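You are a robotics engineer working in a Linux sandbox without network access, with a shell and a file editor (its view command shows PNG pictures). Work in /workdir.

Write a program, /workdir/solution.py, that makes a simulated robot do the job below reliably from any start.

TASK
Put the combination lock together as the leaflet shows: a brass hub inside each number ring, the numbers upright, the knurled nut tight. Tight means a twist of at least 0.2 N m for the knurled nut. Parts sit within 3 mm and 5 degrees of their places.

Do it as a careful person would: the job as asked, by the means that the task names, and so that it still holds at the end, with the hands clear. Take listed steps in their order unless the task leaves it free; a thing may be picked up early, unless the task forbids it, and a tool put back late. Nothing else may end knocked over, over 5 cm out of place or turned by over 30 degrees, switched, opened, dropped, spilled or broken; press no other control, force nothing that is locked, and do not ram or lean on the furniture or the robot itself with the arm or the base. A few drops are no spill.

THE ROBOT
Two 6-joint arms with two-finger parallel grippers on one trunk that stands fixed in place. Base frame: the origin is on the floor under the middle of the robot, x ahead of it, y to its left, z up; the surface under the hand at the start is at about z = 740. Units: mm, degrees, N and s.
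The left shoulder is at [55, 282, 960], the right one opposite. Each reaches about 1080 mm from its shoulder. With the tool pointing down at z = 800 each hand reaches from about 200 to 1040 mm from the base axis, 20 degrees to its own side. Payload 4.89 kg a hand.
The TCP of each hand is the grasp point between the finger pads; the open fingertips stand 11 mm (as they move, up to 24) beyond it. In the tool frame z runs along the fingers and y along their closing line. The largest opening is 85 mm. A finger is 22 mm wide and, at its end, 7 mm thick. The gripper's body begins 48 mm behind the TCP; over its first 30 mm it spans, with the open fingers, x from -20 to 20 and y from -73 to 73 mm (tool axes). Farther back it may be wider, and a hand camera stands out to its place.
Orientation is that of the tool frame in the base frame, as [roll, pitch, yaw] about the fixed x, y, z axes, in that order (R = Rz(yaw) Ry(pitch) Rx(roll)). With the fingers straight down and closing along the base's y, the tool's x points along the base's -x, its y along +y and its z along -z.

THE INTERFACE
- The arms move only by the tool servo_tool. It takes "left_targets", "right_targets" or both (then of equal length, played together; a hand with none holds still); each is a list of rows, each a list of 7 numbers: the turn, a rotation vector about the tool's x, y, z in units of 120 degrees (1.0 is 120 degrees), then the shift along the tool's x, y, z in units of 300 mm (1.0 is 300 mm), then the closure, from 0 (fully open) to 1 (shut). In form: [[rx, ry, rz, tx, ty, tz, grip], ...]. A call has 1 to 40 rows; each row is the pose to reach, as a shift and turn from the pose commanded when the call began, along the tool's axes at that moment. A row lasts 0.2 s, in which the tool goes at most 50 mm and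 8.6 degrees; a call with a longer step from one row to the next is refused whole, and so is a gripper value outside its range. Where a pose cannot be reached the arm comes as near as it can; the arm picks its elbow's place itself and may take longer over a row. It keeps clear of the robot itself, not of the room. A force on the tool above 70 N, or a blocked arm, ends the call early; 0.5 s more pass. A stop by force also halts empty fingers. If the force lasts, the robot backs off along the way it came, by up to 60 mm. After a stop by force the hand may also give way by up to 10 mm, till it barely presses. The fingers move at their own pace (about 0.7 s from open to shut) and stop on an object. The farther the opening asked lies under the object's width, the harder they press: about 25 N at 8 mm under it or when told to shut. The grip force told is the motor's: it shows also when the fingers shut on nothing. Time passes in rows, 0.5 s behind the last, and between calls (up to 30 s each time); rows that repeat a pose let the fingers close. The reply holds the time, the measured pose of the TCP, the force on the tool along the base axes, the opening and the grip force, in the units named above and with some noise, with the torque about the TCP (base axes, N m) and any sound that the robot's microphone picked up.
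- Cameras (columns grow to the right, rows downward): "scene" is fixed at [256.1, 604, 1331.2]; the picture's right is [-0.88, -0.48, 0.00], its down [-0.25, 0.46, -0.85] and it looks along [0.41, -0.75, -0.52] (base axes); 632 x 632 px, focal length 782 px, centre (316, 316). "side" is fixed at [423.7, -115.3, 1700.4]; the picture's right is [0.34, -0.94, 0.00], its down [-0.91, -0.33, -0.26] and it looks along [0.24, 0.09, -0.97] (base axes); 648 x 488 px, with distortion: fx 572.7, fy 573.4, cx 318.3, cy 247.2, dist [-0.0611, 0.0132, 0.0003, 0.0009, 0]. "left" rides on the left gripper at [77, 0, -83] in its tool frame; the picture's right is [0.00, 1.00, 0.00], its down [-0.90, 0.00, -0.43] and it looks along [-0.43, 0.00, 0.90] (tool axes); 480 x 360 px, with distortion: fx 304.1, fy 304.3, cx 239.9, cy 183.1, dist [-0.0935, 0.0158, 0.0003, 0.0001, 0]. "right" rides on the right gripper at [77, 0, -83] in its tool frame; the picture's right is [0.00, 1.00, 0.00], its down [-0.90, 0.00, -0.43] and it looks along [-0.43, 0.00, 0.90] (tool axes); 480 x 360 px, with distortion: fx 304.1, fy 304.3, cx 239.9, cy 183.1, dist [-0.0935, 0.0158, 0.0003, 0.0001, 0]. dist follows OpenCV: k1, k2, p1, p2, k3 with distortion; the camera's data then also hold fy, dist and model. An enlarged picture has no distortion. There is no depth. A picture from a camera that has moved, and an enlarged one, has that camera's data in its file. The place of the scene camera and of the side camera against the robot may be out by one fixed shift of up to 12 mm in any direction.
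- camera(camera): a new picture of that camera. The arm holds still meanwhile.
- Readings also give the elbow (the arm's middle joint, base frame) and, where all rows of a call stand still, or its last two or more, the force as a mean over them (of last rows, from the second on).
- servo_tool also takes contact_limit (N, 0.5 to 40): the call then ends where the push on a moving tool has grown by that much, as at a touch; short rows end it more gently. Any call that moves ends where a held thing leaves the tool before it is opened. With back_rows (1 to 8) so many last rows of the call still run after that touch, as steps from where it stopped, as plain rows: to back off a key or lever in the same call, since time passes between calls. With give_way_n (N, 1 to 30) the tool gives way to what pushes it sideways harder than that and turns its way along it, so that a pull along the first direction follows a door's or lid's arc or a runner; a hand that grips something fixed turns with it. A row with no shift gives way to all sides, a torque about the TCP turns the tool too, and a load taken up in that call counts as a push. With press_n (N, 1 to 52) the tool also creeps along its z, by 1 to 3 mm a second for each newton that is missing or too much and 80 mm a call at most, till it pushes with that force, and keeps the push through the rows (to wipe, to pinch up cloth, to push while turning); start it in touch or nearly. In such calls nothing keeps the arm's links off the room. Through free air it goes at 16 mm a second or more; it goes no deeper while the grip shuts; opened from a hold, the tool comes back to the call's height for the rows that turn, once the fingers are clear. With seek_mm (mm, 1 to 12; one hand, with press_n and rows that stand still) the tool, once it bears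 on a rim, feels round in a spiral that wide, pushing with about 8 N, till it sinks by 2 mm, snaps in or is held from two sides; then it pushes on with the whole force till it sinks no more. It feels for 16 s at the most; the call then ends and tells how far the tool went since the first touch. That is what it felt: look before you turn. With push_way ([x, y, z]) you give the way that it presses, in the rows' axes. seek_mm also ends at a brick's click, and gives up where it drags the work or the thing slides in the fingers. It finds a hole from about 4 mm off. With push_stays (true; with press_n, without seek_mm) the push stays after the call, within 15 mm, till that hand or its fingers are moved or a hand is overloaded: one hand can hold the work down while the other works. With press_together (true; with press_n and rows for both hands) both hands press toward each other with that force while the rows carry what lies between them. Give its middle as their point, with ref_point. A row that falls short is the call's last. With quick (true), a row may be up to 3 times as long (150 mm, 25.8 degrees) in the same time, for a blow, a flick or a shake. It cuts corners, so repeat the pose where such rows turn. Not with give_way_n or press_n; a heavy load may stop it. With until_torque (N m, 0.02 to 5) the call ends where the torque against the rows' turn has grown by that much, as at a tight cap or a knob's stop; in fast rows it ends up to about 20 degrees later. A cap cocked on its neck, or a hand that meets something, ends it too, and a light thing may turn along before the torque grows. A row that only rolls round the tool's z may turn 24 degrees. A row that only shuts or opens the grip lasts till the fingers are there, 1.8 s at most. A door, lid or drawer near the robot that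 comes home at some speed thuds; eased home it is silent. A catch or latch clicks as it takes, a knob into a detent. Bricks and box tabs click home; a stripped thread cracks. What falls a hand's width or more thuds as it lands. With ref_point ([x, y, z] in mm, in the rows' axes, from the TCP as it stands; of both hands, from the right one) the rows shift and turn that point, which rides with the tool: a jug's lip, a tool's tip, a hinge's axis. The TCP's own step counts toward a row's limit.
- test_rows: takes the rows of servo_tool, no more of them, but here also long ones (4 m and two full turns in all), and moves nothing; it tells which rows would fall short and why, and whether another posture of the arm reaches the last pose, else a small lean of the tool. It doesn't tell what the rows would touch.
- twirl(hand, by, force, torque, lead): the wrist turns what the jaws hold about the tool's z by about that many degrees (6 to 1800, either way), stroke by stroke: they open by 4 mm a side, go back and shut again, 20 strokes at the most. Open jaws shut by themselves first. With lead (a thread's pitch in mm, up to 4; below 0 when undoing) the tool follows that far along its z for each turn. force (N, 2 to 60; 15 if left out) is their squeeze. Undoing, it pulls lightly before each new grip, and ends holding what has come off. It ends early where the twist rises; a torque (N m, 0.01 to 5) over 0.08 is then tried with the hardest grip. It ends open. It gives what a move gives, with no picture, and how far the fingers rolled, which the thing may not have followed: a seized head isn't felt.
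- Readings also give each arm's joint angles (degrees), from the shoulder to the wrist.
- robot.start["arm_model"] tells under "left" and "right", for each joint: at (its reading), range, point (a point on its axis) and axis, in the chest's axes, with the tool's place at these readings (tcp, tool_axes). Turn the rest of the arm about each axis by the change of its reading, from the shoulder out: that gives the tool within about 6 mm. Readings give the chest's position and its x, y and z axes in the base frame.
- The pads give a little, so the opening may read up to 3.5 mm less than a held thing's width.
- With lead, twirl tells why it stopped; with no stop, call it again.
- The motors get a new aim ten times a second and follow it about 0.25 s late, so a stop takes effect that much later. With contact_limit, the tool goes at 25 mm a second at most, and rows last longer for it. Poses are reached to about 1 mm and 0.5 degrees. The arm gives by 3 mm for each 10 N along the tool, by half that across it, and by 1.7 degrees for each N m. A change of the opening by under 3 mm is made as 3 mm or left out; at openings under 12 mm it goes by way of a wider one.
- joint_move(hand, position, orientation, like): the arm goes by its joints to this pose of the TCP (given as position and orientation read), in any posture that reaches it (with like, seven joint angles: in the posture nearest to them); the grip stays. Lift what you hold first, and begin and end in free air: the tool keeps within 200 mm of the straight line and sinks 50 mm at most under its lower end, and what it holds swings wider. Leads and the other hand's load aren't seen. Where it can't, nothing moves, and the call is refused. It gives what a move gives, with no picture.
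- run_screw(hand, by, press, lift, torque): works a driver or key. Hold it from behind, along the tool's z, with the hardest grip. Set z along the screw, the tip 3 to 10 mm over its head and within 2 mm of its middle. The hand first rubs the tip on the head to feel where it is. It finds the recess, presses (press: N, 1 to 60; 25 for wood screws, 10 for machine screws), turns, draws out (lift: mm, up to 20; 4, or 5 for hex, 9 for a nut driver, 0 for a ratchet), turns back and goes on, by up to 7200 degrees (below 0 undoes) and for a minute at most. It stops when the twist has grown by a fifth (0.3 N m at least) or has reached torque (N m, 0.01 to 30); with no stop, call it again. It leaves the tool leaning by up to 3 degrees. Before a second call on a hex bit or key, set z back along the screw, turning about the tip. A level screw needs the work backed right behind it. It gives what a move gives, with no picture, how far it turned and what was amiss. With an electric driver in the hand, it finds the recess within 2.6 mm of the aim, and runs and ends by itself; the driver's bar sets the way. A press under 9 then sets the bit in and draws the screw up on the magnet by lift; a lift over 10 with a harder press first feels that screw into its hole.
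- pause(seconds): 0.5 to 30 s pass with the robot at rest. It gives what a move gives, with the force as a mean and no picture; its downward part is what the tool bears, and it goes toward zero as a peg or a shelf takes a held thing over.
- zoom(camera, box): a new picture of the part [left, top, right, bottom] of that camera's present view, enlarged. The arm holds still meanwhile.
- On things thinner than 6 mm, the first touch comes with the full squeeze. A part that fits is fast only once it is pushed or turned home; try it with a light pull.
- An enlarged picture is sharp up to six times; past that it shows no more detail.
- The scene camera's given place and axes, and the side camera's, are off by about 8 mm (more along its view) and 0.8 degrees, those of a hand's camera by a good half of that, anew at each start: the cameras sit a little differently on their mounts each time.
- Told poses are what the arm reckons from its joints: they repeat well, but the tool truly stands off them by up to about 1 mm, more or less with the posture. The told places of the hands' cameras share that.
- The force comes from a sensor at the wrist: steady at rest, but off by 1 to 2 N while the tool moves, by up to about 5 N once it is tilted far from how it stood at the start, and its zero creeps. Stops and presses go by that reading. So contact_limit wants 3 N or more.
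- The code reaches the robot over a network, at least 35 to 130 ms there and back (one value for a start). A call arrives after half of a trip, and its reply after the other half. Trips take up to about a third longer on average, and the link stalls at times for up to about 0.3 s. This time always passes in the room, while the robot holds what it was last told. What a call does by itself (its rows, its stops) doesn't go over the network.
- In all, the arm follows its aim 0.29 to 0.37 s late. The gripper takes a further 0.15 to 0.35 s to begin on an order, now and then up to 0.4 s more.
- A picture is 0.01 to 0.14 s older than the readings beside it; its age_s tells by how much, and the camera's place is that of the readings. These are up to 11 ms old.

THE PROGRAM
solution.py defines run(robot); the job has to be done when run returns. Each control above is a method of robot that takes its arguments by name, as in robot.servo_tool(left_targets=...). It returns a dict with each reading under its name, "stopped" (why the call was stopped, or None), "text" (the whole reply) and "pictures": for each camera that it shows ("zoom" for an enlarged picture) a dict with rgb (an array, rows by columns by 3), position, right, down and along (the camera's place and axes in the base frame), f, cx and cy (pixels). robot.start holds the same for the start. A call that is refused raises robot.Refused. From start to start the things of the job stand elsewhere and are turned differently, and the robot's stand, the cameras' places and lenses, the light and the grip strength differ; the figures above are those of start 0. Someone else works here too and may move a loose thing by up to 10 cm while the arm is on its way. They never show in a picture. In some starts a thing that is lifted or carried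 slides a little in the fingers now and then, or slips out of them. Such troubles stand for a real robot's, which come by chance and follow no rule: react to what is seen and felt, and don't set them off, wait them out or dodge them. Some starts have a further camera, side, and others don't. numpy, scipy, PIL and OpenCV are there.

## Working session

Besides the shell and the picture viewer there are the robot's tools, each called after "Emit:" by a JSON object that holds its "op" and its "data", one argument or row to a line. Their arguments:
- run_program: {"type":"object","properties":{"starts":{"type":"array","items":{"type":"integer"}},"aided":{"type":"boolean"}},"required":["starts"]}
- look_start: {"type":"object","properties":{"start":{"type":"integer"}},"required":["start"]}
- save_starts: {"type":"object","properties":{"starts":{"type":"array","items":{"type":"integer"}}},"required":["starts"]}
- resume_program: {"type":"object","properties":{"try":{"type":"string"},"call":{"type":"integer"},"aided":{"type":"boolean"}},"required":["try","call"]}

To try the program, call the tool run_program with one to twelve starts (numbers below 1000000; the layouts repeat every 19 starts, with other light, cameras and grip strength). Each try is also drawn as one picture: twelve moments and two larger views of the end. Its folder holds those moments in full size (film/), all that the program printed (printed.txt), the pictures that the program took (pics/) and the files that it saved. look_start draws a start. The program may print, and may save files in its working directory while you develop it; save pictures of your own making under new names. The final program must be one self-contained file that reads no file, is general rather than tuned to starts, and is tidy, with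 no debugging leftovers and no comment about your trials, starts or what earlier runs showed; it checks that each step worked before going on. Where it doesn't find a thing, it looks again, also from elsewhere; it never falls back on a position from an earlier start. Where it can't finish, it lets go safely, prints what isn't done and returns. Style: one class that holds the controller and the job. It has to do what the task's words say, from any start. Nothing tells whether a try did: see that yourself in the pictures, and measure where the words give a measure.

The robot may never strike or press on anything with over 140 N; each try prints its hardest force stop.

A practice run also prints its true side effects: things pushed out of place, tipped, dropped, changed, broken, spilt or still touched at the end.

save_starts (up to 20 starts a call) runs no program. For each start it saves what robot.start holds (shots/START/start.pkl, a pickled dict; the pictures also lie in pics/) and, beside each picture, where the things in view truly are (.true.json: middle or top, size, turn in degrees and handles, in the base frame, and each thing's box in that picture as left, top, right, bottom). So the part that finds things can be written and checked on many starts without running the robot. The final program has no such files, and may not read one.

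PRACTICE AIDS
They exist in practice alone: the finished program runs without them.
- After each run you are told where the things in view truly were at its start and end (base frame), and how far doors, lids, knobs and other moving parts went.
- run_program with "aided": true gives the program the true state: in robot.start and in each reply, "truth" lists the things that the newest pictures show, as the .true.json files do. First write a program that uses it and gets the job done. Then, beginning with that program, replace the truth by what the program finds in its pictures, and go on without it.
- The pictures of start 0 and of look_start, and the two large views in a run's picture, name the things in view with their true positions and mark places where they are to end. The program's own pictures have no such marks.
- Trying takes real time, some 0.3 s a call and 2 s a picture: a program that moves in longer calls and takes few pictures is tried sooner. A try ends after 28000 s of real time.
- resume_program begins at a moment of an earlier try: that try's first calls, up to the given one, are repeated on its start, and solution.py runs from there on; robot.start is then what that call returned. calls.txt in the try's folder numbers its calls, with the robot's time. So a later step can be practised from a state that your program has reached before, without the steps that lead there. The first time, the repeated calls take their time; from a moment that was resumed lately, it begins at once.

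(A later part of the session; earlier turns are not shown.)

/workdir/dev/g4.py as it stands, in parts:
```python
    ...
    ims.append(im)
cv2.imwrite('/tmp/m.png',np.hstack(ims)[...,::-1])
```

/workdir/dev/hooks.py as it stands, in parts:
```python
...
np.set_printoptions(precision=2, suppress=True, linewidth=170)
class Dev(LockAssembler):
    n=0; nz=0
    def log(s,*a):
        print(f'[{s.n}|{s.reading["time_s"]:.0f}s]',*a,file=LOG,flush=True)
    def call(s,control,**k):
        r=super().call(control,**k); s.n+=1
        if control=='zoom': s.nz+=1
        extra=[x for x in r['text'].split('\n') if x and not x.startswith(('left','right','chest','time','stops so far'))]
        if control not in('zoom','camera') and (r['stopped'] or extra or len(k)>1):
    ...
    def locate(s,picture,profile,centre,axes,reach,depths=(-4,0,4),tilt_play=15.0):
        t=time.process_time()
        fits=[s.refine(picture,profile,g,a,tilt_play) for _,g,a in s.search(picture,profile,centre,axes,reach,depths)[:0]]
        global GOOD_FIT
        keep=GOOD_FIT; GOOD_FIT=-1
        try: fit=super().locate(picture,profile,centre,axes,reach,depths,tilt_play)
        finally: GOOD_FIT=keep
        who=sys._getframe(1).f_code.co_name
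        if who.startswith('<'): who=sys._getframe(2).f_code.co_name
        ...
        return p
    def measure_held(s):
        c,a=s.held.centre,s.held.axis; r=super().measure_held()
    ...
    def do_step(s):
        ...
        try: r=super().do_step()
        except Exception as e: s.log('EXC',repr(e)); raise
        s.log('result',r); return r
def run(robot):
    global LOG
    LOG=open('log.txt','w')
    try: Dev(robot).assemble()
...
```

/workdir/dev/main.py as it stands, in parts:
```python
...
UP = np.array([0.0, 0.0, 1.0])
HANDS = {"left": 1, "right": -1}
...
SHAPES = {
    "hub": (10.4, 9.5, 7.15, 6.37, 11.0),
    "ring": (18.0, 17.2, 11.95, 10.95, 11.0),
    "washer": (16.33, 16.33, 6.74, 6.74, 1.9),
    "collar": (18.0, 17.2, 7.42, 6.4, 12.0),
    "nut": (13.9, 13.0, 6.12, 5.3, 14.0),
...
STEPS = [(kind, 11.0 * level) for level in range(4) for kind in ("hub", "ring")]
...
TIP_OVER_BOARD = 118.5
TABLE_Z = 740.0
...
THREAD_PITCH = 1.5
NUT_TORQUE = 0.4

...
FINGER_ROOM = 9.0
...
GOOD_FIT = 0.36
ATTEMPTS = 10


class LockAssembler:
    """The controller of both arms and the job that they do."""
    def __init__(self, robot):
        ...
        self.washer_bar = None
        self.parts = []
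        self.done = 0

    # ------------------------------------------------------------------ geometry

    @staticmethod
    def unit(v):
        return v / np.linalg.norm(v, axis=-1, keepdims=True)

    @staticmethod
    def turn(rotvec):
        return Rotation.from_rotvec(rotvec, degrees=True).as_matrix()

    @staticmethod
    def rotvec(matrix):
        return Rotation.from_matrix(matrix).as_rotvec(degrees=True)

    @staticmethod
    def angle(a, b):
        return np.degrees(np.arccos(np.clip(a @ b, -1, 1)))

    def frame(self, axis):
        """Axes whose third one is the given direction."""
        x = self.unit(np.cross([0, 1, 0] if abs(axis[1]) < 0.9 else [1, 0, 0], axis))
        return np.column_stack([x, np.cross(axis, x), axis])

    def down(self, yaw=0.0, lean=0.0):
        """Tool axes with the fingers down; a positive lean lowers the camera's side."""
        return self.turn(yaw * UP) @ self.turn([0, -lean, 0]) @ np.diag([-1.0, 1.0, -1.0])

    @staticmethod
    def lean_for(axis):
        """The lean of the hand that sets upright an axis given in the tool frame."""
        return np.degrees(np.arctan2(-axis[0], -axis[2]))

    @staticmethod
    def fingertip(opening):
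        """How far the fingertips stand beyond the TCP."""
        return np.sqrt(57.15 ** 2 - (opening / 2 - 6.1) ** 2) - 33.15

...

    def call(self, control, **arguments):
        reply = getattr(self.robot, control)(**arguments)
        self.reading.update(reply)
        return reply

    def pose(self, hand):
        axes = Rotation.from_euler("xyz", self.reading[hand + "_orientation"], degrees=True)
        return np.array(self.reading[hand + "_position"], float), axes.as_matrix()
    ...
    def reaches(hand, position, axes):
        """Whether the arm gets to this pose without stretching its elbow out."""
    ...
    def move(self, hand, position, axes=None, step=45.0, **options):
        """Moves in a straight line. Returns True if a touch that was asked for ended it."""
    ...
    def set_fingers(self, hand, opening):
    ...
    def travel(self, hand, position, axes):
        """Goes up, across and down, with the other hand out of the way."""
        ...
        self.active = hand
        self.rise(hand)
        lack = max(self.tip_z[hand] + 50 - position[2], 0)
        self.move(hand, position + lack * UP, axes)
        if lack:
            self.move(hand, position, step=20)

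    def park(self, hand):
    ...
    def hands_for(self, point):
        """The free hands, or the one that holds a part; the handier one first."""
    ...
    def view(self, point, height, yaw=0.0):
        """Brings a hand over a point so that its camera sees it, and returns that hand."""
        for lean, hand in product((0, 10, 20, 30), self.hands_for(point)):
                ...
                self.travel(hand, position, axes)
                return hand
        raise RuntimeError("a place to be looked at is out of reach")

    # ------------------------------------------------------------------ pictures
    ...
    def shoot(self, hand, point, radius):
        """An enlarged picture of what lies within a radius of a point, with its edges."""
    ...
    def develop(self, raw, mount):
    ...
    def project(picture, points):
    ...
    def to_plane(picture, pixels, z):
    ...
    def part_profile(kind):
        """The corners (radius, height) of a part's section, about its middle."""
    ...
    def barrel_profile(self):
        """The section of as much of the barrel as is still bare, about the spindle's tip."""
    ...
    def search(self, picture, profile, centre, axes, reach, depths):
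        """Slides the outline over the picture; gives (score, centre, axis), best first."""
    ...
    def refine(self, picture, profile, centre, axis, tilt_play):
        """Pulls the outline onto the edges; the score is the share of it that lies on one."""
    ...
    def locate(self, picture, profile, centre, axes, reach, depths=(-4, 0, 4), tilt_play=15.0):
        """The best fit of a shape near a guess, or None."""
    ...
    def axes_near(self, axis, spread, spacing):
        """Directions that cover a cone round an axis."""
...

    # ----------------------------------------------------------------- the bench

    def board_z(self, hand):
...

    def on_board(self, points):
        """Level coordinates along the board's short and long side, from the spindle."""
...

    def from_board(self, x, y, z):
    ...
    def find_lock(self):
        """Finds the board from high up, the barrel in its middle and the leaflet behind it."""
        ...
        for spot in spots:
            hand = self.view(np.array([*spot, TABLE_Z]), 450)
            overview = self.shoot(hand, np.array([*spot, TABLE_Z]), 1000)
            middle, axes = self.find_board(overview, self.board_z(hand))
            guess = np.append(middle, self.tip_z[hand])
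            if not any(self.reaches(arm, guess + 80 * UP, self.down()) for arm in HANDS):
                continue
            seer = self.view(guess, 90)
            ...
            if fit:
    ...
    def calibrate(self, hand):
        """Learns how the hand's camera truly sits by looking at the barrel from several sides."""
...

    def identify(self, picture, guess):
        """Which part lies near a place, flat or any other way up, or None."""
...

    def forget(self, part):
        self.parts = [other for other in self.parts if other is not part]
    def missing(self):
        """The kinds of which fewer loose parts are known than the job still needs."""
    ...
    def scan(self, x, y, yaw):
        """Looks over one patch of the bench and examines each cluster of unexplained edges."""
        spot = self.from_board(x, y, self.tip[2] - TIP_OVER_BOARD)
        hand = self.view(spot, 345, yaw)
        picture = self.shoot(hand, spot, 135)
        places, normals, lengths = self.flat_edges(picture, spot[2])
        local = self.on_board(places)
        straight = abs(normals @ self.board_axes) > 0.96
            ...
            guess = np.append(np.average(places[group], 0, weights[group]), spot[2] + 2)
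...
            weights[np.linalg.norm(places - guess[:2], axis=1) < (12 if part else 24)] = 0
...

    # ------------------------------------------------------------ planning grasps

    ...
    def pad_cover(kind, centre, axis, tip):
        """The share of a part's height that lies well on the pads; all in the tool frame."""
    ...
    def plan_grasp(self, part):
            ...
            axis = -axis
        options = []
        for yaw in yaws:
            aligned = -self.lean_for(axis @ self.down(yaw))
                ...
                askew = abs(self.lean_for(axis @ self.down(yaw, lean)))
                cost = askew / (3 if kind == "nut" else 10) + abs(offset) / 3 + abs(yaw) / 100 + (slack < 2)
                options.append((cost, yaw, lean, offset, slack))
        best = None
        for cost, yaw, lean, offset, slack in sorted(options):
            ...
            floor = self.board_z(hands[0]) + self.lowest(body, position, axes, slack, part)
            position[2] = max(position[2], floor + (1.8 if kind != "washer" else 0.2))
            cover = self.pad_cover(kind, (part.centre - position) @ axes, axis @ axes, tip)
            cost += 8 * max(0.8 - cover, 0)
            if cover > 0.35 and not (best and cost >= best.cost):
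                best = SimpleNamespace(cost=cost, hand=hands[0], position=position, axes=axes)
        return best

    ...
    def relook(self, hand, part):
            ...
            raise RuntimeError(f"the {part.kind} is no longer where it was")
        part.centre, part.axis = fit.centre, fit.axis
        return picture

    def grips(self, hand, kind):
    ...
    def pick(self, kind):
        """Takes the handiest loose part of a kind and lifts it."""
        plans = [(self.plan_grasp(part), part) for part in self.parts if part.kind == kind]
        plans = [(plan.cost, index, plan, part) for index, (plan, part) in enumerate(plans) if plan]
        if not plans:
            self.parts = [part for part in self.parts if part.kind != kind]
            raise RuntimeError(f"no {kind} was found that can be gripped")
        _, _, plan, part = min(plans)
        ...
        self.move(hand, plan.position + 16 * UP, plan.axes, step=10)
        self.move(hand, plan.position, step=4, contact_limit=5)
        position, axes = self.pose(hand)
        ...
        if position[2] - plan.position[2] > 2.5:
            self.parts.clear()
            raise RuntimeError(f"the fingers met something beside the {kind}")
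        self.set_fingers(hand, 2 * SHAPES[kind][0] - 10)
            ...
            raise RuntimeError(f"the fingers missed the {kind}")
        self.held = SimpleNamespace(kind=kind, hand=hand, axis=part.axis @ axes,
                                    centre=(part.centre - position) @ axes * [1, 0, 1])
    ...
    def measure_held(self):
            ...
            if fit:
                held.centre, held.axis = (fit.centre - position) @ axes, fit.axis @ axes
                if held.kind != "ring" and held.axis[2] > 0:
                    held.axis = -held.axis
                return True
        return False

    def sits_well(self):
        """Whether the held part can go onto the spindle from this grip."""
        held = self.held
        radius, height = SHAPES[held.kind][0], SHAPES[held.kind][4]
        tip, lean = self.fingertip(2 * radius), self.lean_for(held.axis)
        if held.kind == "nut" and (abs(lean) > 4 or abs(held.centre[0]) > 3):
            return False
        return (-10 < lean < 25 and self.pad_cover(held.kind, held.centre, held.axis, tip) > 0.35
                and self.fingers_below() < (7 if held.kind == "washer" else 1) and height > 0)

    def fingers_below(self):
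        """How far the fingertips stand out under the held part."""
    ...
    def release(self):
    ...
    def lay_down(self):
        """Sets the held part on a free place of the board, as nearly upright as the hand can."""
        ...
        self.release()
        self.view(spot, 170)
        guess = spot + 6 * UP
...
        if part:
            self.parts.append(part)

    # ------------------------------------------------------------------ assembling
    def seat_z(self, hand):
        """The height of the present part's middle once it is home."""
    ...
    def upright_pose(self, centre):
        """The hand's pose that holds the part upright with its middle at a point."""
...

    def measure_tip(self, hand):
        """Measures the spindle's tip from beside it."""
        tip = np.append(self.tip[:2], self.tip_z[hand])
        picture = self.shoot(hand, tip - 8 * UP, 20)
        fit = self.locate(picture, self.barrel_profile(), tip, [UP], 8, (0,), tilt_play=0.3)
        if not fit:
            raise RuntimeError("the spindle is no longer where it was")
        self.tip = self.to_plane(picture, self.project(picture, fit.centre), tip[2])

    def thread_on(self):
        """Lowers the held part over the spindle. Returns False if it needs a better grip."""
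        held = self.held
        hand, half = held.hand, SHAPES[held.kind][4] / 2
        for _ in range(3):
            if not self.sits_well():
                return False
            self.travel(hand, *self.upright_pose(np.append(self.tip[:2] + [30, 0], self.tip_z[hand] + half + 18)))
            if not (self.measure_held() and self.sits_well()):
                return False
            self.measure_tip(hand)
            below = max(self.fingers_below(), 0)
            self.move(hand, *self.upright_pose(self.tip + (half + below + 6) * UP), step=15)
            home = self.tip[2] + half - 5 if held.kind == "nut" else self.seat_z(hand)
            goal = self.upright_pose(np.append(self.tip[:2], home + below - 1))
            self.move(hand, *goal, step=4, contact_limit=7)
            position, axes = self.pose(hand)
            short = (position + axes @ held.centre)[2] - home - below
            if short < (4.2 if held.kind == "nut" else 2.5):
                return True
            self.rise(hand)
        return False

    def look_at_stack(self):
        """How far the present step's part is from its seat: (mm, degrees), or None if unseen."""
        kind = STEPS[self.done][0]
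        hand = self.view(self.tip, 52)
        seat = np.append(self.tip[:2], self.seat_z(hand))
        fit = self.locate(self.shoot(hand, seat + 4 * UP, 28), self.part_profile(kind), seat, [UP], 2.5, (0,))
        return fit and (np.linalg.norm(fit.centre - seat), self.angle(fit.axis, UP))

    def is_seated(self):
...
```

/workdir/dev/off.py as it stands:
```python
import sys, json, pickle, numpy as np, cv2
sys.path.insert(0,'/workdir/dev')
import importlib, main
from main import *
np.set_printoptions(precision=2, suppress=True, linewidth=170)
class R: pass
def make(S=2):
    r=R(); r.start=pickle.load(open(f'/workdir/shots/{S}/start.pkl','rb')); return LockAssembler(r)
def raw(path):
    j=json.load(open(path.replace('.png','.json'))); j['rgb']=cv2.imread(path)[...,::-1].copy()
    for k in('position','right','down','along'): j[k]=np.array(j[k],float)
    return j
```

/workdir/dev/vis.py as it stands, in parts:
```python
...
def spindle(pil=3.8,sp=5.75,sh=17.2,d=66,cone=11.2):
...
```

```bash
cd /workdir && cut -c1-700 runs/008_start2/log.txt | grep -v -e 'ID identify' -e 'locate calibrate' | tail -n +151; tail -22 runs/008_start2/calls.txt; ls -la --time-style=full-iso runs/008_start2/ | head -8
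```

```text
[232|357s] plan washer [571.06 204.62 759.13] left cost 0.0 yaw -0 lean -0 in hand [ 0.    0.   19.08] 0.1s
[234|360s]    servo_tool left [570.8, 204.6, 778.3] [-180.0, -0.1, 179.9] F [0.0, -0.1, 0.2] M [0.03, -0.03, 0.0] gap 41.6 [] None
[239|367s] locate measure_held washer z85 [680.88 128.77 887.95] d [-0.58 -0.53  0.53] tilt [0.12 0.76] score 0.67 5 0.2s 
[239|367s] HELD washer True [-0.29  0.   19.17] -> [ 0.29 -0.53 18.65] lean -0.3 -> 0.0 roll 0.8 below 3.5 gap 32.8
[240|367s] locate measure_tip barrel z86 [650.69 129.39 868.69] d [-0.21  0.01  0.89] tilt [ 0.17 -0.04] score 0.57 1 0.0s 
[242|372s]    servo_tool left [651.4, 129.8, 865.6] [179.1, 0.0, -179.7] F [-0.3, -0.3, 0.1] M [0.02, -0.02, -0.01] gap 32.8 [] None
[242|372s] RELEASE washer over seat [0.09 0.15 3.21] F [-0.3, -0.3, 0.1]
[246|376s] locate look_at_stack washer z87 [651.35 129.69 844.46] d [0.32 0.28 0.72] tilt [0.07 0.04] score 0.65 1 0.0s 
[246|376s] result True
[246|376s] ==== STEP 9 collar
[246|376s] plan collar [454.96  89.04 746.25] left cost 0.0 yaw -0 lean -0 in hand [ 0.    0.   18.75] 0.1s
[249|379s] locate relook collar z88 [454.89  89.31 746.34] d [-0.07  0.27  0.09] tilt [-0.13 -0.02] score 1.09 8 0.3s 
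[249|379s] plan collar [454.89  89.31 746.34] left cost 0.0 yaw -0 lean -0 in hand [ 0.    0.   18.75] 0.1s
[251|382s] locate relook collar z89 [455.08  89.27 746.2 ] d [ 0.19 -0.04 -0.14] tilt [-0.1   0.03] score 1.00 8 0.3s 
[251|382s] plan collar [455.08  89.27 746.2 ] left cost 0.0 yaw -0 lean -0 in hand [ 0.    0.   18.75] 0.1s
[253|386s]    servo_tool left [454.6, 89.3, 764.9] [-179.9, 0.2, 179.8] F [-0.2, -0.4, 0.4] M [0.05, -0.05, 0.0] gap 44.8 [] None
[258|394s] locate measure_held collar z90 [681.22 129.22 891.73] d [-0.3  -0.25  0.13] tilt [0.39 0.05] score 0.66 5 0.3s 
[258|394s] HELD collar True [-0.42  0.   18.7 ] -> [-0.12 -0.25 18.57] lean 0.1 -> 0.4 roll -0.1 below -1.7 gap 34.4
[259|394s] locate measure_tip barrel z91 [650.99 129.72 867.81] d [-0.03  0.31  0.02] tilt [ 0.06 -0.03] score 0.59 1 0.0s 
[261|398s]    servo_tool left [651.1, 129.6, 869.2] [-180.0, 0.3, -179.9] F [0.4, -0.1, 2.5] M [-0.01, 0.03, -0.01] gap 34.4 [] None
[261|398s] RELEASE collar over seat [ 0.32 -0.37 -0.16] F [0.4, -0.1, 2.5]
[265|402s] locate look_at_stack collar z92 [651.36 129.59 851.03] d [ 0.36 -0.13  0.23] tilt [ 0.45 -0.02] score 0.82 1 0.1s 
[265|402s] result True
[265|402s] ==== STEP 10 nut
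[265|402s] plan nut [457.85 252.17 749.93] left cost 0.0 yaw -0 lean -0 in hand [ 0.    0.   18.47] 0.1s
[267|405s] locate relook nut z93 [457.87 252.09 748.59] d [ 0.03 -0.09 -1.33] tilt [0.19 0.11] score 0.73 8 0.3s 
[267|405s] plan nut [457.87 252.09 748.59] left cost 0.0 yaw -0 lean -0 in hand [ 0.    0.   18.47] 0.1s
[269|408s] locate relook nut z94 [458.29 252.2  747.77] d [ 0.41  0.12 -0.82] tilt [0.04 0.03] score 0.73 8 0.3s 
[269|408s] plan nut [458.29 252.2  747.77] left cost 0.0 yaw -0 lean -0 in hand [ 0.    0.   18.47] 0.1s
[271|411s]    servo_tool left [457.9, 251.9, 766.2] [-180.0, -0.1, -179.9] F [0.1, -0.2, 0.3] M [0.03, 0.0, -0.01] gap 36.4 [] None
[276|419s] locate measure_held nut z95 [681.58 129.59 893.04] d [-0.    0.19  0.07] tilt [0.03 0.22] score 0.56 5 0.3s 
[276|419s] HELD nut True [-0.42  0.   18.43] -> [-0.41  0.19 18.36] lean -0.1 -> -0.1 roll 0.2 below -1.9 gap 27.2
[277|419s] locate measure_tip barrel z96 [650.98 129.81 867.88] d [-0.02  0.09  0.08] tilt [-0.06  0.04] score 0.66 1 0.0s 
[279|422s]    servo_tool left [650.3, 129.6, 891.9] [-180.0, 0.0, 180.0] F [0.3, 0.0, 1.6] M [0.0, -0.04, -0.02] gap 27.2 ['stopped in row 5 (left hand): the force on the tool changed '] 
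[280|491s]    twirl left [649.9, 129.9, 887.6] [179.3, 0.5, 11.1] F [0.6, -0.2, 0.5] M [0.02, 0.04, -0.01] gap 41.2 ['fingers rolled: 1070.0', 'strokes: 7'] None
[281|557s]    twirl left [650.2, 130.6, 884.7] [179.8, 0.5, 11.7] F [0.4, -0.4, 0.2] M [0.06, 0.03, -0.02] gap 39.2 ['fingers rolled: 900.0', 'strokes: 6'] None
[282|594s]    twirl left [650.2, 130.3, 884.2] [-179.7, -0.5, -167.5] F [0.3, -0.2, 0.3] M [0.04, 0.0, -0.02] gap 40.0 ['fingers rolled: 235.0', 'strokes: 4', 'stopped: the twist at the wrist rose to the torque asked for'] the twist at the wrist rose to the torque asked for
[282|594s] RELEASE nut over seat [-0.59  0.63  2.04] F [0.3, -0.2, 0.3]
[286|598s] locate look_at_stack nut z97 [650.84 129.59 864.34] d [-0.17 -0.22  0.55] tilt [0.31 0.12] score 0.72 1 0.1s 
[286|598s] result True
266 404.9 s servo_tool
267 405.0 s zoom
268 407.5 s servo_tool
269 407.6 s zoom
270 409.4 s servo_tool
271 411.4 s servo_tool
272 412.9 s servo_tool
273 415.3 s servo_tool
274 417.5 s servo_tool
275 418.7 s servo_tool
276 418.8 s zoom
277 419.1 s zoom
278 420.7 s servo_tool
279 422.4 s servo_tool
280 490.7 s twirl
281 557.4 s twirl
282 594.1 s twirl
283 595.3 s servo_tool
284 596.6 s servo_tool
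285 598.0 s servo_tool
286 598.1 s zoom
287 601.2 s servo_tool
total 5528
drwxr-xr-x 4 agent agent   12288 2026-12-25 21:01:44.139767781 +0000 .
drwxr-xr-x 9 agent agent    4096 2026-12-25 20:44:23.403729743 +0000 ..
-rw-r--r-- 1 agent agent    5829 1970-01-01 00:00:00.000000000 +0000 calls.txt
drwxr-xr-x 2 agent agent    4096 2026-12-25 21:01:44.099767780 +0000 film
-rw-r--r-- 1 agent agent 1305482 1970-01-01 00:00:00.000000000 +0000 film.png
-rw-r--r-- 1 agent agent   34624 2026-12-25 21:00:09.782990597 +0000 log.txt
-rw-r--r-- 1 agent agent   43497 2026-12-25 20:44:32.700394581 +0000 o002_find_lock_barrel_1_0.54.jpg
```

View /workdir/runs/008_start2/film.png

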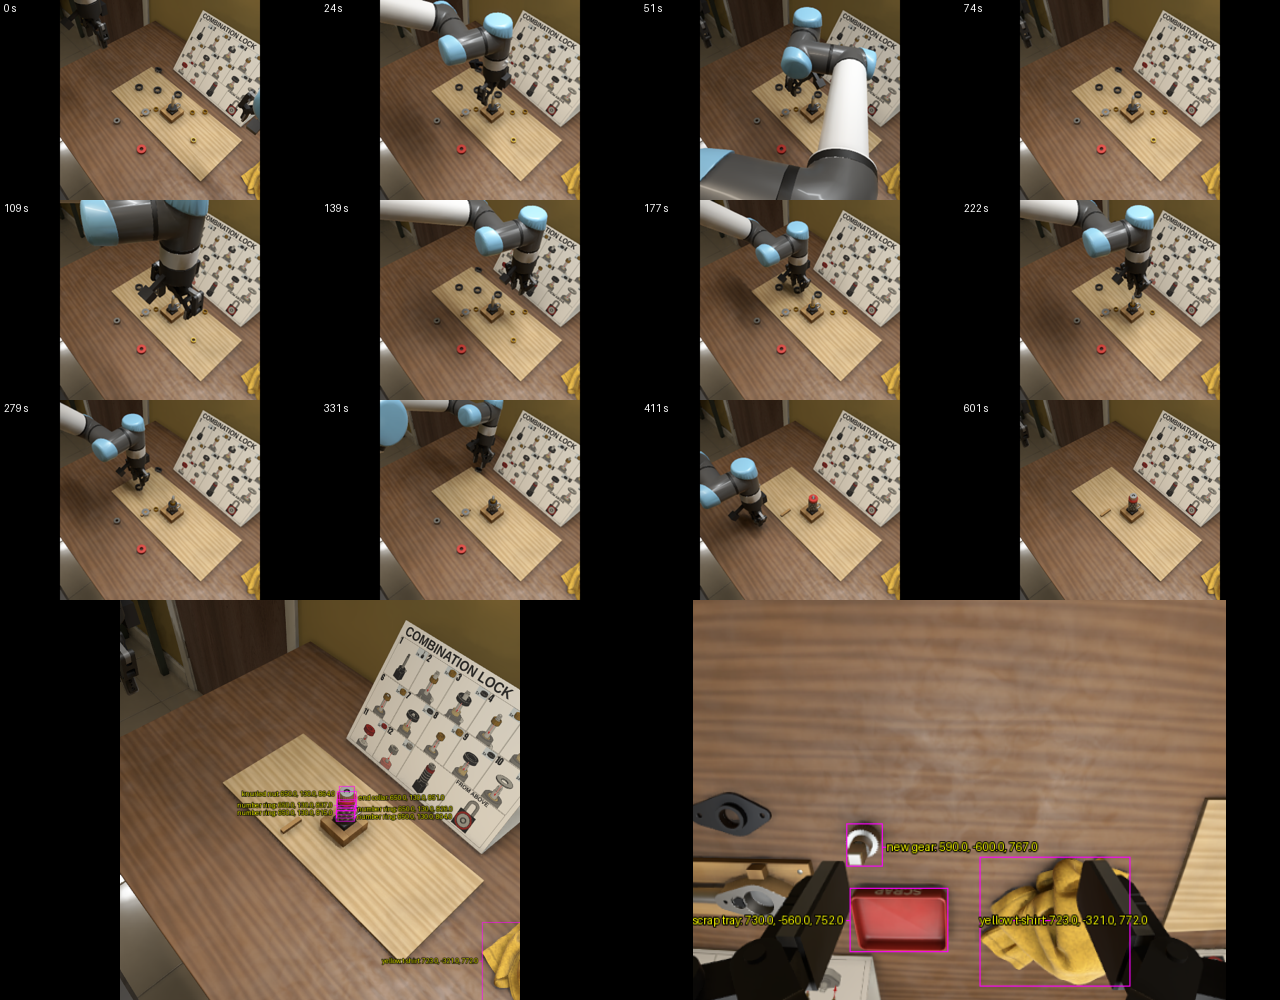

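```bash
cd /workdir && cat >> dev/off.py <<'EOF'
import glob,re
def fits(run,who,kind):
    """(picture, centre, axis) of logged fits"""
    z=sorted(glob.glob(f'/workdir/runs/{run}/pics/*_zoom.png'),key=lambda f:int(re.findall(r'(\d+)_zoom',f)[0]))
    log=open(f'/workdir/runs/{run}/log.txt').read()
    num=lambda s:np.array(s.split(),float)
    mounts={h:num(m) for h,m in re.findall(r'CAL (\w+) \[(.*?)\]',log)}
    A=make(); out=[]
    for w,n,c,t,sc,rej in re.findall(r'(?:locate|ID) (%s) %s z(\d+) \[(.*?)\] d \[.*?\] tilt \[(.*?)\] score (\S+) \d+ \S+ ?(REJ)?'%(who,kind),log):
        if rej: continue
        r=raw(z[int(n)-1]); t=np.sin(np.radians(num(t))); ax=np.append(t,np.sqrt(max(1-t@t,0)))
        best=None
        for m in mounts.values():
            p=A.develop(r,m); f=A.refine(p,A.part_profile(kind),num(c),ax,15.)
            f.off=np.linalg.norm(f.centre-num(c))
            if best is None or f.off<best[1].off: best=(p,f)
        out.append((int(n),w,*best))
    return A,out
EOF
cat > /tmp/t.py <<'EOF'
import sys,time; sys.path.insert(0,'/workdir/dev')
from off import *
A,F=fits('008_start2','relook|measure_held|look_at_stack','ring')
rows=[]
for n,w,p,f in F:
    to=p.eye-f.centre; x=A.unit(to-(to@f.axis)*f.axis); y=np.cross(f.axis,x)
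    th=np.radians(np.arange(-80,80,0.4))[None,:,None]; h=np.arange(5.5,-5.5,-0.125)[:,None,None]
    P=f.centre+18*(np.cos(th)*x+np.sin(th)*y)+h*f.axis
    u=A.project(p,P).astype(np.float32)
    im=cv2.remap(p.rgb,u[...,0],u[...,1],cv2.INTER_LINEAR).copy()
    cv2.putText(im,f'{n}{w[:4]}',(0,10),0,0.4,(255,255,0))
    rows.append(im)
while len(rows)%4: rows.append(rows[0]*0)
cv2.imwrite('/tmp/m.png',np.vstack([np.hstack(rows[i:i+4]) for i in range(0,len(rows),4)])[...,::-1])
EOF
python3 /tmp/t.py; python3 -c "import PIL; print(PIL.__version__)"
```

```text
12.3.0
```

View /tmp/m.png

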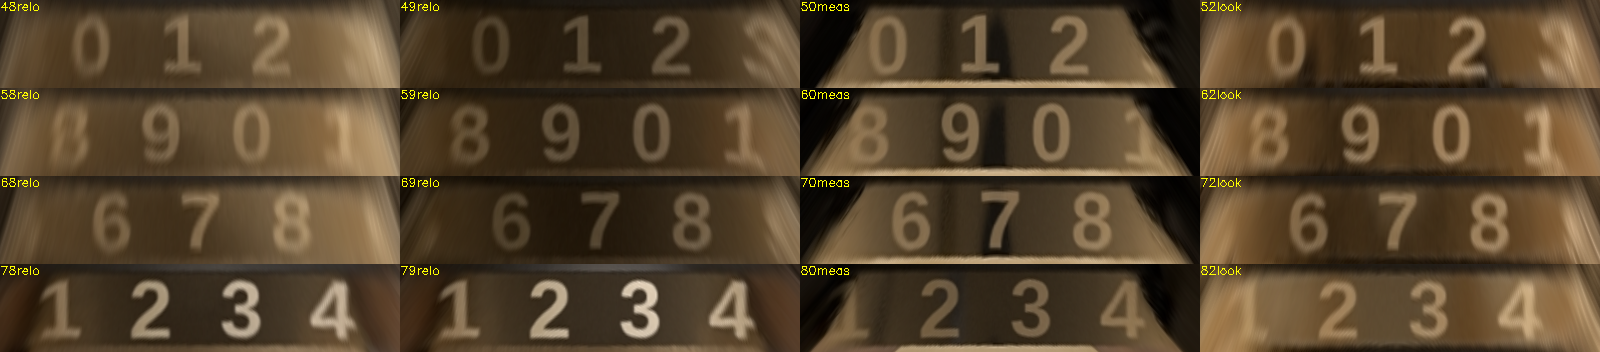

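```bash
cd /workdir && cat > /tmp/t.py <<'EOF'
import sys,time; sys.path.insert(0,'/workdir/dev')
from off import *
import main
A,F=fits('008_start2','identify|relook|measure_held|look_at_stack','ring')
def band():
    band=np.zeros((43,360),np.float32)
    for d in range(10):
        g=cv2.putText(np.zeros((140,120),np.uint8),str(d),(10,120),cv2.FONT_HERSHEY_SIMPLEX,4,255,14)
        x,y,w,h=cv2.boundingRect(g)
        ww=round(w/h*22)
        band[10:33,36*d+18-ww//2:36*d+18-ww//2+ww]=cv2.resize(g[y:y+h,x:x+w],(ww,23),interpolation=cv2.INTER_AREA)
    return np.hstack([band,band])
def pat(s):
    s=cv2.GaussianBlur(s,(0,0),0.8)-cv2.GaussianBlur(s,(0,0),4)
    return s-s.mean(0)
B=band()
for n,w,p,f in F:
    to=p.eye-f.centre; x=A.unit(to-(to@f.axis)*f.axis); y=np.cross(f.axis,x)
    th=np.radians(np.arange(-55,56))[None,:,None]; h=np.arange(14,-15,-1)[:,None,None]*0.3
    P=f.centre+18*(np.cos(th)*x+np.sin(th)*y)+h*f.axis
    u=A.project(p,P).astype(np.float32)
    im=cv2.remap(cv2.GaussianBlur(p.rgb.mean(2).astype(np.float32),(0,0),0.7),u[...,0],u[...,1],cv2.INTER_LINEAR)
    sc=[max(cv2.matchTemplate(pat(B[k:k+29]),pat(np.ascontiguousarray(s)),cv2.TM_CCOEFF_NORMED).max() for k in range(3,12)) for s in (im,im[::-1,::-1])]
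    print(n,w,np.array(sc),round(A.angle(A.unit(to-18*x),f.axis)))
cv2.imwrite('/tmp/m.png',cv2.resize(B[:,:360],None,fx=3,fy=3))
main.GOOD_FIT=-1
for i,(kind,seat) in enumerate(STEPS[:-1]):
    A,F=fits('008_start2','look_at_stack',kind)
    n,w,p,f=F[sum(k==kind for k,_ in STEPS[:i])]
    k2,s2=STEPS[i+1]; c=np.array([650.8,129.6,867.8-69+s2+SHAPES[k2][4]/2])
    g=A.locate(p,A.part_profile(k2),c,[UP],2.5,(0,))
    print(kind,round(f.score,2),'absent',k2,round(g.score,2),g.centre-c)
EOF
python3 /tmp/t.py
```

```text
21 identify [0.26 0.24] 4
22 identify [0.67 0.47] 14
23 identify [0.43 0.31] 6
24 identify [0.74 0.5 ] 40
29 identify [0.19 0.16] 20
48 relook [0.69 0.5 ] 14
49 relook [0.78 0.56] 24
50 measure_held [0.68 0.48] 29
52 look_at_stack [0.74 0.53] 17
58 relook [0.7  0.56] 14
59 relook [0.82 0.62] 23
60 measure_held [0.79 0.64] 28
62 look_at_stack [0.78 0.59] 18
68 relook [0.74 0.49] 14
69 relook [0.84 0.56] 23
70 measure_held [0.82 0.53] 28
72 look_at_stack [0.83 0.54] 18
78 relook [0.74 0.5 ] 30
79 relook [0.74 0.51] 35
80 measure_held [0.72 0.51] 37
82 look_at_stack [0.71 0.51] 20
hub 0.51 absent ring 0.14 [-2.17  0.32 -4.15]
ring 0.77 absent hub 0.29 [-1.24 -0.3  -3.1 ]
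hub 0.51 absent ring 0.45 [-0.68  0.1  -7.68]
ring 0.75 absent hub 0.26 [-1.57 -0.01 -1.65]
hub 0.48 absent ring 0.29 [-1.13  0.01 -5.53]
ring 0.76 absent hub 0.25 [-1.91 -0.27 -1.67]
hub 0.48 absent ring 0.11 [-2.96  0.09 -0.87]
ring 0.82 absent washer 0.36 [-3.3   0.04  6.6 ]
washer 0.65 absent collar 0.14 [-0.45 -0.38 -7.67]
collar 0.82 absent nut 0.11 [-2.14 -0.98 -2.27][ WARN:0@2.988] global loadsave.cpp:1063 imwrite_ Unsupported depth image for selected encoder is fallbacked to CV_8U.
```

```bash
cd /workdir && cp dev/main.py dev/main_v1.py && python3 - <<'EOF'
s=open('dev/main.py').read()
def rep(a,b):
    global s
    assert s.count(a)==1,(s.count(a),a)
    s=s.replace(a,b)
def between(a,b,new):
    global s
    i=s.index(a); j=s.index(b,i) if b else len(s)
    s=s[:i]+new+s[j:]
rep("NUT_TORQUE = 0.4","NUT_TORQUE = 0.36")
rep("ATTEMPTS = 10\n","ATTEMPTS = 12\nTROUBLES = (RuntimeError, ValueError, cv2.error)\n")
rep("""        self.parts = []
        self.done = 0
""","""        self.parts = []
        self.bad_grasps = []
        self.done = 0
        self.brought_to_spindle = False
""")
rep("""        reply = getattr(self.robot, control)(**arguments)
        self.reading.update(reply)
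""","""        try:
            reply = getattr(self.robot, control)(**arguments)
        except self.robot.Refused as refusal:
            raise RuntimeError(f"{control} was refused: {refusal}") from refusal
        self.reading.update(reply)
""")
rep("""        self.rise(hand)
        lack = max(self.tip_z[hand] + 50 - position[2], 0)
""","""        self.rise(hand)
        now, now_axes = self.aim[hand]
        if np.linalg.norm(self.rotvec(now_axes.T @ axes)) > 140:
            self.move(hand, now, self.down())  # The long way round would wind the wrist up.
        lack = max(self.tip_z[hand] + 50 - position[2], 0)
""")
rep('''        """Brings a hand over a point so that its camera sees it, and returns that hand."""''',
'''        """Brings a hand over a point so that its camera sees it. Returns that hand, if any."""''')
rep("""                return hand
        raise RuntimeError("a place to be looked at is out of reach")
""","""                return hand
        return None
""")
rep("""    # ----------------------------------------------------------------- the bench
""",'''    @staticmethod
    @lru_cache(maxsize=None)
    def number_band():
        """A ring's side unrolled twice, in cells of 1 degree by 0.3 mm."""
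        band = np.zeros((37, 360), np.float32)
        for digit in range(10):
            glyph = cv2.putText(np.zeros((140, 120), np.uint8), str(digit), (10, 120),
                                cv2.FONT_HERSHEY_SIMPLEX, 4, 255, 14)
            x, y, width, height = cv2.boundingRect(glyph)
            half = round(11 * width / height)
            band[7:30, 36 * digit + 18 - half:36 * digit + 18 + half] = cv2.resize(
                glyph[y:y + height, x:x + width], (2 * half, 23), interpolation=cv2.INTER_AREA)
        return np.hstack([band, band])

    def read_numbers(self, picture, fit):
        """A fitted ring's axis, turned round if the numbers stand on their heads along it."""
        def strokes(image):
            image = np.ascontiguousarray(image, np.float32)
            image = cv2.GaussianBlur(image, (0, 0), 0.8) - cv2.GaussianBlur(image, (0, 0), 4)
            return image - image.mean(0)

        right = self.unit(np.cross(fit.axis, picture.eye - fit.centre))
        around = np.radians(np.arange(-55, 56))[:, None]
        rim = SHAPES["ring"][0] * (np.cos(around) * np.cross(right, fit.axis) + np.sin(around) * right)
        pixels = self.project(picture, fit.centre + rim + np.linspace(4.2, -4.2, 29)[:, None, None] * fit.axis)
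        side = map_coordinates(cv2.GaussianBlur(picture.rgb.mean(2), (0, 0), 0.7),
                               [pixels[..., 1], pixels[..., 0]], order=1)
        upright, inverted = [max(cv2.matchTemplate(strokes(self.number_band()[top:top + 29]), strokes(view),
                                                   cv2.TM_CCOEFF_NORMED).max() for top in range(9))
                             for view in (side, side[::-1, ::-1])]
        return -fit.axis if inverted > max(upright + 0.06, 0.55) else fit.axis

    # ----------------------------------------------------------------- the bench
''')
rep("""            hand = self.view(np.array([*spot, TABLE_Z]), 450)
""","""            hand = self.view(np.array([*spot, TABLE_Z]), 450)
            if not hand:
                continue
""")
rep("""            if not any(self.reaches(arm, guess + 80 * UP, self.down()) for arm in HANDS):
""","""            if not any(self.reaches(arm, guess + 90 * UP, self.down()) for arm in self.hands_for(guess)):
""")
between("    def identify(self","    def forget",'''    def identify(self, hand, guess):
        """Notes and returns the loose part that lies near a place, any way up, if it is a new one."""
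        picture = self.shoot(hand, guess, 38)
        for axes, enough in (([UP], 0.6), (self.axes_near(UP, 90, 11.25), 0.43)):
            fits = {kind: self.locate(picture, self.part_profile(kind), guess, axes, 16, (0,)) for kind in SHAPES}
            fits = [SimpleNamespace(kind=kind, **vars(fit)) for kind, fit in fits.items()
                    if fit and fit.score > enough and -12 < fit.centre[2] - guess[2] < 35]
            if fits:
                part = max(fits, key=lambda fit: fit.score)
                taken = [self.tip] + [other.centre for other in self.parts]
                if all(np.linalg.norm((part.centre - place)[:2]) > 12 for place in taken):
                    self.parts.append(part)
                    return part
                break
        return None

''')
rep("""        hand = self.view(spot, 345, yaw)
""","""        hand = self.view(spot, 345, yaw)
        if not hand:
            return
""")
between("            part = self.identify(self.shoot(hand, guess, 36), guess)","    # ------------------------------------------------------------ planning grasps",
'''            part = self.identify(hand, guess)
            weights[np.linalg.norm(places - guess[:2], axis=1) < (12 if part else 24)] = 0
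            if part and part.kind == "washer" and self.washer_bar is None and part.centre[2] > spot[2] + 6:
                self.washer_bar = self.on_board(part.centre)

    def scan_holder(self):
        """Looks on and beside the block that holds the barrel, where a scan is blind."""
        for x, y in product((34, 0, -34), repeat=2):
            if (x or y) and self.missing():
                guess = self.from_board(x, y, self.tip[2] - TIP_OVER_BOARD + 18)
                hand = self.view(guess, 200, np.clip(np.degrees(np.arctan2(-y, -x)), -90, 90))
                if hand:
                    self.identify(hand, guess)

    def survey(self):
        """Finds the parts that are missing: round the board, then from other sides and farther out."""
        near = [(75, 140), (-150, 140), (-150, -140), (75, -140)]
        far = [(75, -330), (-150, -330), (-300, -150), (-300, 150), (-150, 330), (75, 330)]
        for spots, yaw in ((near + [(75, 0), (-150, 0)], 0), (far, 0), (near, 60), (near, -60)):
            for spot in spots:
                if self.missing():
                    self.scan(*spot, yaw)
            if not yaw and spots is not far:
                self.scan_holder()

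''')
rep("""                cost = askew / (3 if kind == "nut" else 10) + abs(offset) / 3 + abs(yaw) / 100 + (slack < 2)
""","""                cost = askew / (3 if kind == "nut" else 10) + abs(offset) / 3 + abs(yaw) / 100 + (slack < 2)
                cost += sum(2 for bad in failed if abs(bad.yaw - yaw) < 25 and abs(bad.lean - lean) < 10)
""")
rep("""        options = []
""","""        failed = [bad for bad in self.bad_grasps if np.linalg.norm(bad.centre - part.centre) < 8]
        options = []
""")
rep("""            position[2] = max(position[2], floor + (1.8 if kind != "washer" else 0.2))
""","""            touch_down = kind == "washer" and position[2] < floor - 1.5
            position[2] = max(position[2], floor + (1.8 if kind != "washer" else 0.2))
""")
rep("""                best = SimpleNamespace(cost=cost, hand=hands[0], position=position, axes=axes)
""","""                best = SimpleNamespace(cost=cost, hand=hands[0], position=position, axes=axes, yaw=yaw,
                                       lean=lean, centre=part.centre, touch_down=touch_down)
""")
rep("""        part.centre, part.axis = fit.centre, fit.axis
        return picture
""","""        part.centre = fit.centre
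        part.axis = self.read_numbers(picture, fit) if part.kind == "ring" else fit.axis
""")
rep('''        """Takes the handiest loose part of a kind and lifts it."""
''','''        """Takes the handiest loose part of a kind and lifts it."""
        if kind in self.missing():
            self.survey()
''')
rep("""            self.parts = [part for part in self.parts if part.kind != kind]
""","""            self.parts.clear()
""")
between("        self.move(hand, plan.position, step=4, contact_limit=5)","        self.held = SimpleNamespace(kind=kind, hand=hand, axis=part.axis @ axes,",
'''        self.move(hand, plan.position - 3 * plan.touch_down * UP, step=4, contact_limit=5)
        position, axes = self.pose(hand)
        self.forget(part)
        if position[2] - plan.position[2] > 2.5:
            self.bad_grasps.append(plan)
            self.parts.clear()
            raise RuntimeError(f"the fingers met something beside the {kind}")
        self.set_fingers(hand, 2 * SHAPES[kind][0] - 10)
        if not self.grips(hand, kind):
            self.bad_grasps.append(plan)
            self.set_fingers(hand, 2 * SHAPES[kind][0] + FINGER_ROOM)
            raise RuntimeError(f"the fingers missed the {kind}")
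''')
rep("""                held.centre, held.axis = (fit.centre - position) @ axes, fit.axis @ axes
                if held.kind != "ring" and held.axis[2] > 0:
                    held.axis = -held.axis
                return True
""","""                if held.kind == "ring":
                    fit.axis = self.read_numbers(picture, fit)
                elif fit.axis @ axes[:, 2] > 0:
                    fit.axis = -fit.axis
                held.centre, held.axis = (fit.centre - position) @ axes, fit.axis @ axes
                return True
""")
between("    def sits_well","    def fingers_below",'''    def sits_well(self):
        """Whether the held part can go onto the spindle from this grip."""
        held = self.held
        tip = self.fingertip(2 * SHAPES[held.kind][0])
        return (-12 < self.lean_for(held.axis) < 25
                and self.pad_cover(held.kind, held.centre, held.axis, tip) > 0.3
                and self.fingers_below() < (8 if held.kind in ("washer", "ring") else 3))

''')
rep("""        self.view(spot, 170)
        guess = spot + 6 * UP
        part = self.identify(self.shoot(self.active, guess, 45), guess)
        if part:
            self.parts.append(part)
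""","""        part = self.identify(self.view(spot, 170), spot + 6 * UP)
        if part and part.axis @ axes @ held.axis < 0:
            part.axis = -part.axis
""")
between("    def measure_tip",None,'''    def measure_tip(self, hand):
        """Measures the spindle's tip from beside it. Returns False if it isn't there."""
        tip = np.append(self.tip[:2], self.tip_z[hand])
        picture = self.shoot(hand, tip - 8 * UP, 20)
        fit = self.locate(picture, self.barrel_profile(), tip, [UP], 8, (0,), tilt_play=0.3)
        if fit:
            self.tip = self.to_plane(picture, self.project(picture, fit.centre), tip[2])
        return bool(fit)

    def thread_on(self):
        """Lowers the held part over the spindle. Returns False if it needs a better grip."""
        held = self.held
        hand, half = held.hand, SHAPES[held.kind][4] / 2
        for _ in range(3):
            if not self.sits_well():
                return False
            self.brought_to_spindle = True
            self.travel(hand, *self.upright_pose(np.append(self.tip[:2] + [30, 0], self.tip_z[hand] + half + 18)))
            if not (self.measure_held() and self.sits_well()):
                return False
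            if not self.measure_tip(hand):
                self.find_lock()
                continue
            below = max(self.fingers_below(), 0)
            self.move(hand, *self.upright_pose(self.tip + (half + below + 6) * UP), step=15)
            home = self.tip[2] + half - 2 if held.kind == "nut" else self.seat_z(hand) + below
            depth = 3 if held.kind == "nut" else 1
            self.move(hand, *self.upright_pose(np.append(self.tip[:2], home - depth)), step=4, contact_limit=7)
            if held.kind == "nut":
                self.measure_held()
            position, axes = self.pose(hand)
            miss = position + axes @ held.centre - np.append(self.tip[:2], home)
            if miss[2] < 2.5 and np.linalg.norm(miss[:2]) < 1.8:
                return True
            self.rise(hand)
        return False

    def find_on_spindle(self):
        """The fit of the present part if the spindle passes through it, seated or not."""
        kind = STEPS[self.done][0]
        hand, profile = self.view(self.tip, 52), self.part_profile(kind)
        seat = np.append(self.tip[:2], self.seat_z(hand))
        fit = self.locate(self.shoot(hand, seat + 4 * UP, 28), profile, seat, [UP], 2.5, (0,))
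        if fit and self.is_seated(fit):
            return fit
        rises = np.arange(0, self.tip[2] + SHAPES[kind][4] - seat[2], 5)
        picture = self.shoot(hand, seat + rises.mean() * UP, 30 + rises.mean() / 2)
        fits = [self.locate(picture, profile, seat + rise * UP, self.axes_near(UP, 24, 12), 6, (0,))
                for rise in rises]
        fits = [fit for fit in fits if fit and fit.centre[2] > seat[2] - 2
                and np.linalg.norm((fit.centre - seat)[:2]) < SHAPES[kind][3] - 2]
        return max(fits, key=lambda fit: fit.score, default=None)

    def is_seated(self, fit):
        miss = fit.centre - np.append(self.tip[:2], self.seat_z(self.active))
        return np.linalg.norm(miss) < 2.5 and self.angle(fit.axis, UP) < 4

    def grip_on_spindle(self, fit, yaw):
        """Grips a part that is on the spindle, with the hand upright and centred on the spindle."""
        kind, hand = STEPS[self.done][0], self.active
        radius, height = SHAPES[kind][0], SHAPES[kind][4]
        depth = self.fingertip(2 * radius) - max(height / 2 - 2.5, 0.5)
        position = np.append(self.tip[:2], fit.centre[2] + depth)
        self.opening[hand] = 2 * (radius + np.linalg.norm((fit.centre - position)[:2])) + FINGER_ROOM
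        self.travel(hand, position + 20 * UP, self.down(yaw))
        self.move(hand, position, step=4, contact_limit=5)
        self.set_fingers(hand, 2 * radius - 10)
        self.held = SimpleNamespace(kind=kind, hand=hand, centre=depth * UP, axis=-UP)

    def settle(self, fit):
        """Centres and levels a part that hangs on the spindle by gripping it from two sides."""
        for yaw in (0, 90):
            if fit and not self.is_seated(fit):
                self.grip_on_spindle(fit, yaw)
                hand = self.active
                home = np.append(self.tip[:2], self.seat_z(hand) + self.held.centre[2] - 1)
                self.move(hand, home, step=4, contact_limit=7)
                self.release()
                fit = self.find_on_spindle()
        return fit

    def twirl(self, by, **options):
        """Turns the nut along its thread until something stops it, and tells what did."""
        hand, stopped = self.held.hand, None
        for _ in range(6):
            stopped = self.call("twirl", hand=hand, by=by, force=20, lead=np.sign(by) * THREAD_PITCH,
                                **options)["stopped"]
            self.aim[hand] = self.pose(hand)
            if stopped:
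                break
        return stopped or ""

    def fasten(self):
        """Runs the held nut down. Returns True if it ends tight on the collar."""
        tight = "torque asked for" in self.twirl(1200, torque=NUT_TORQUE)
        self.release()
        fit = self.find_on_spindle()
        if tight and fit and not self.is_seated(fit):
            self.grip_on_spindle(fit, 0)
            self.twirl(-1200)
            raise RuntimeError("the nut jammed on its way down and was undone")
        return tight and bool(fit)

    def do_step(self):
        """One attempt at the present step of the leaflet. Returns True once it is done."""
        kind = STEPS[self.done][0]
        if self.held and not self.grips(self.held.hand, self.held.kind):
            self.release()
        fit = self.brought_to_spindle and not self.held and self.find_on_spindle()
        if not fit:
            if not self.held:
                self.brought_to_spindle = False
                self.pick(kind)
            if not self.thread_on():
                self.lay_down()
                self.brought_to_spindle = False
                return False
            if kind == "nut" and abs(self.held.centre[0]) < 1.2 and abs(self.lean_for(self.held.axis)) < 2:
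                return self.fasten()
            self.release()
            fit = self.find_on_spindle()
        if not fit:
            self.find_lock()
            return False
        if kind == "nut":
            self.grip_on_spindle(fit, 0)
            return self.fasten()
        fit = self.settle(fit)
        return bool(fit) and self.is_seated(fit)

    def get_ready(self):
        """Finds the lock and calibrates both hand cameras on it."""
        for hand in HANDS:
            self.park(hand)
        self.find_lock()
        for hand in HANDS:
            self.calibrate(hand)
        self.find_lock()
        return True

    def persist(self, action, attempts):
        """Tries an action until it reports success."""
        for _ in range(attempts):
            try:
                if action():
                    return True
            except TROUBLES as trouble:
                print(f"Trouble: {trouble}.")
        return False

    def clear_hands(self):
        """Sets down whatever is still held and takes the working hand away."""
        if self.held and self.grips(self.held.hand, self.held.kind):
            self.lay_down()
        elif self.held:
            self.release()
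        if self.active:
            self.park(self.active)
        return True

    def assemble(self):
        ready = self.persist(self.get_ready, 3)
        while ready and self.done < len(STEPS) and self.persist(self.do_step, ATTEMPTS):
            self.done += 1
            self.brought_to_spindle = False
        self.persist(self.clear_hands, 3)
        if self.done < len(STEPS):
            print("Not done. Still to be put on:", ", ".join(kind for kind, _ in STEPS[self.done:]))
        else:
            print("The lock is put together and the nut is tight.")


def run(robot):
    LockAssembler(robot).assemble()
''')
open('dev/main.py','w').write(s)
h=open('dev/hooks.py').read()
h=h.replace("    def measure_held(s):","""    def read_numbers(s,p,f):
        a=super().read_numbers(p,f); b=super().read_numbers(p,SimpleNamespace(centre=f.centre,axis=-f.axis))
        s.log('NUMBERS','unread' if a@b<0 else 'kept' if a@f.axis>0 else 'FLIPPED',a); return a
    def measure_held(s):""")
h=h.replace("s.log('EXC',repr(e)); raise","s.log('EXC',repr(e),'' if isinstance(e,RuntimeError) else traceback.format_exc()); raise")
h=h.replace("        fits=[s.refine(picture,profile,g,a,tilt_play) for _,g,a in s.search(picture,profile,centre,axes,reach,depths)[:0]]\n","")
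h=h.replace("""print(f'[{s.n}|{s.reading["time_s"]:.0f}s]'""","""print(f'[{s.n}|{s.reading["time_s"]:.0f}s|{time.time()-T0:.0f}]'""").replace("class Dev(","T0=time.time()\nclass Dev(")
h=h.replace("LOG=open('log.txt','w')","LOG=open('log.txt','w'); print(time.ctime(),file=LOG)")
open('dev/hooks.py','w').write(h)
EOF
python3 -m pyflakes dev/main.py 2>/dev/null; cat > /tmp/t.py <<'EOF'
import sys,time; sys.path.insert(0,'/workdir/dev')
from off import *
A,F=fits('008_start2','relook|measure_held','ring')
for n,w,p,f in F:
    a=A.read_numbers(p,f); f.axis=-f.axis; print(n,a,A.read_numbers(p,f))
EOF
python3 /tmp/t.py
```

```text
48 [ 0.01 -0.    1.  ] [ 0.01 -0.    1.  ]
49 [0.01 0.   1.  ] [0.01 0.   1.  ]
50 [-0.01  0.    1.  ] [-0.01  0.    1.  ]
58 [0.01 0.   1.  ] [0.01 0.   1.  ]
59 [ 0. -0.  1.] [ 0. -0.  1.]
60 [-0.01  0.    1.  ] [-0.01  0.    1.  ]
68 [ 0.01 -0.    1.  ] [ 0.01 -0.    1.  ]
69 [ 0.01 -0.    1.  ] [ 0.01 -0.    1.  ]
70 [-0.01  0.    1.  ] [-0.01  0.    1.  ]
78 [0.4  0.   0.92] [0.4  0.   0.92]
79 [0.4  0.   0.92] [0.4  0.   0.92]
80 [0. 0. 1.] [0. 0. 1.]
```

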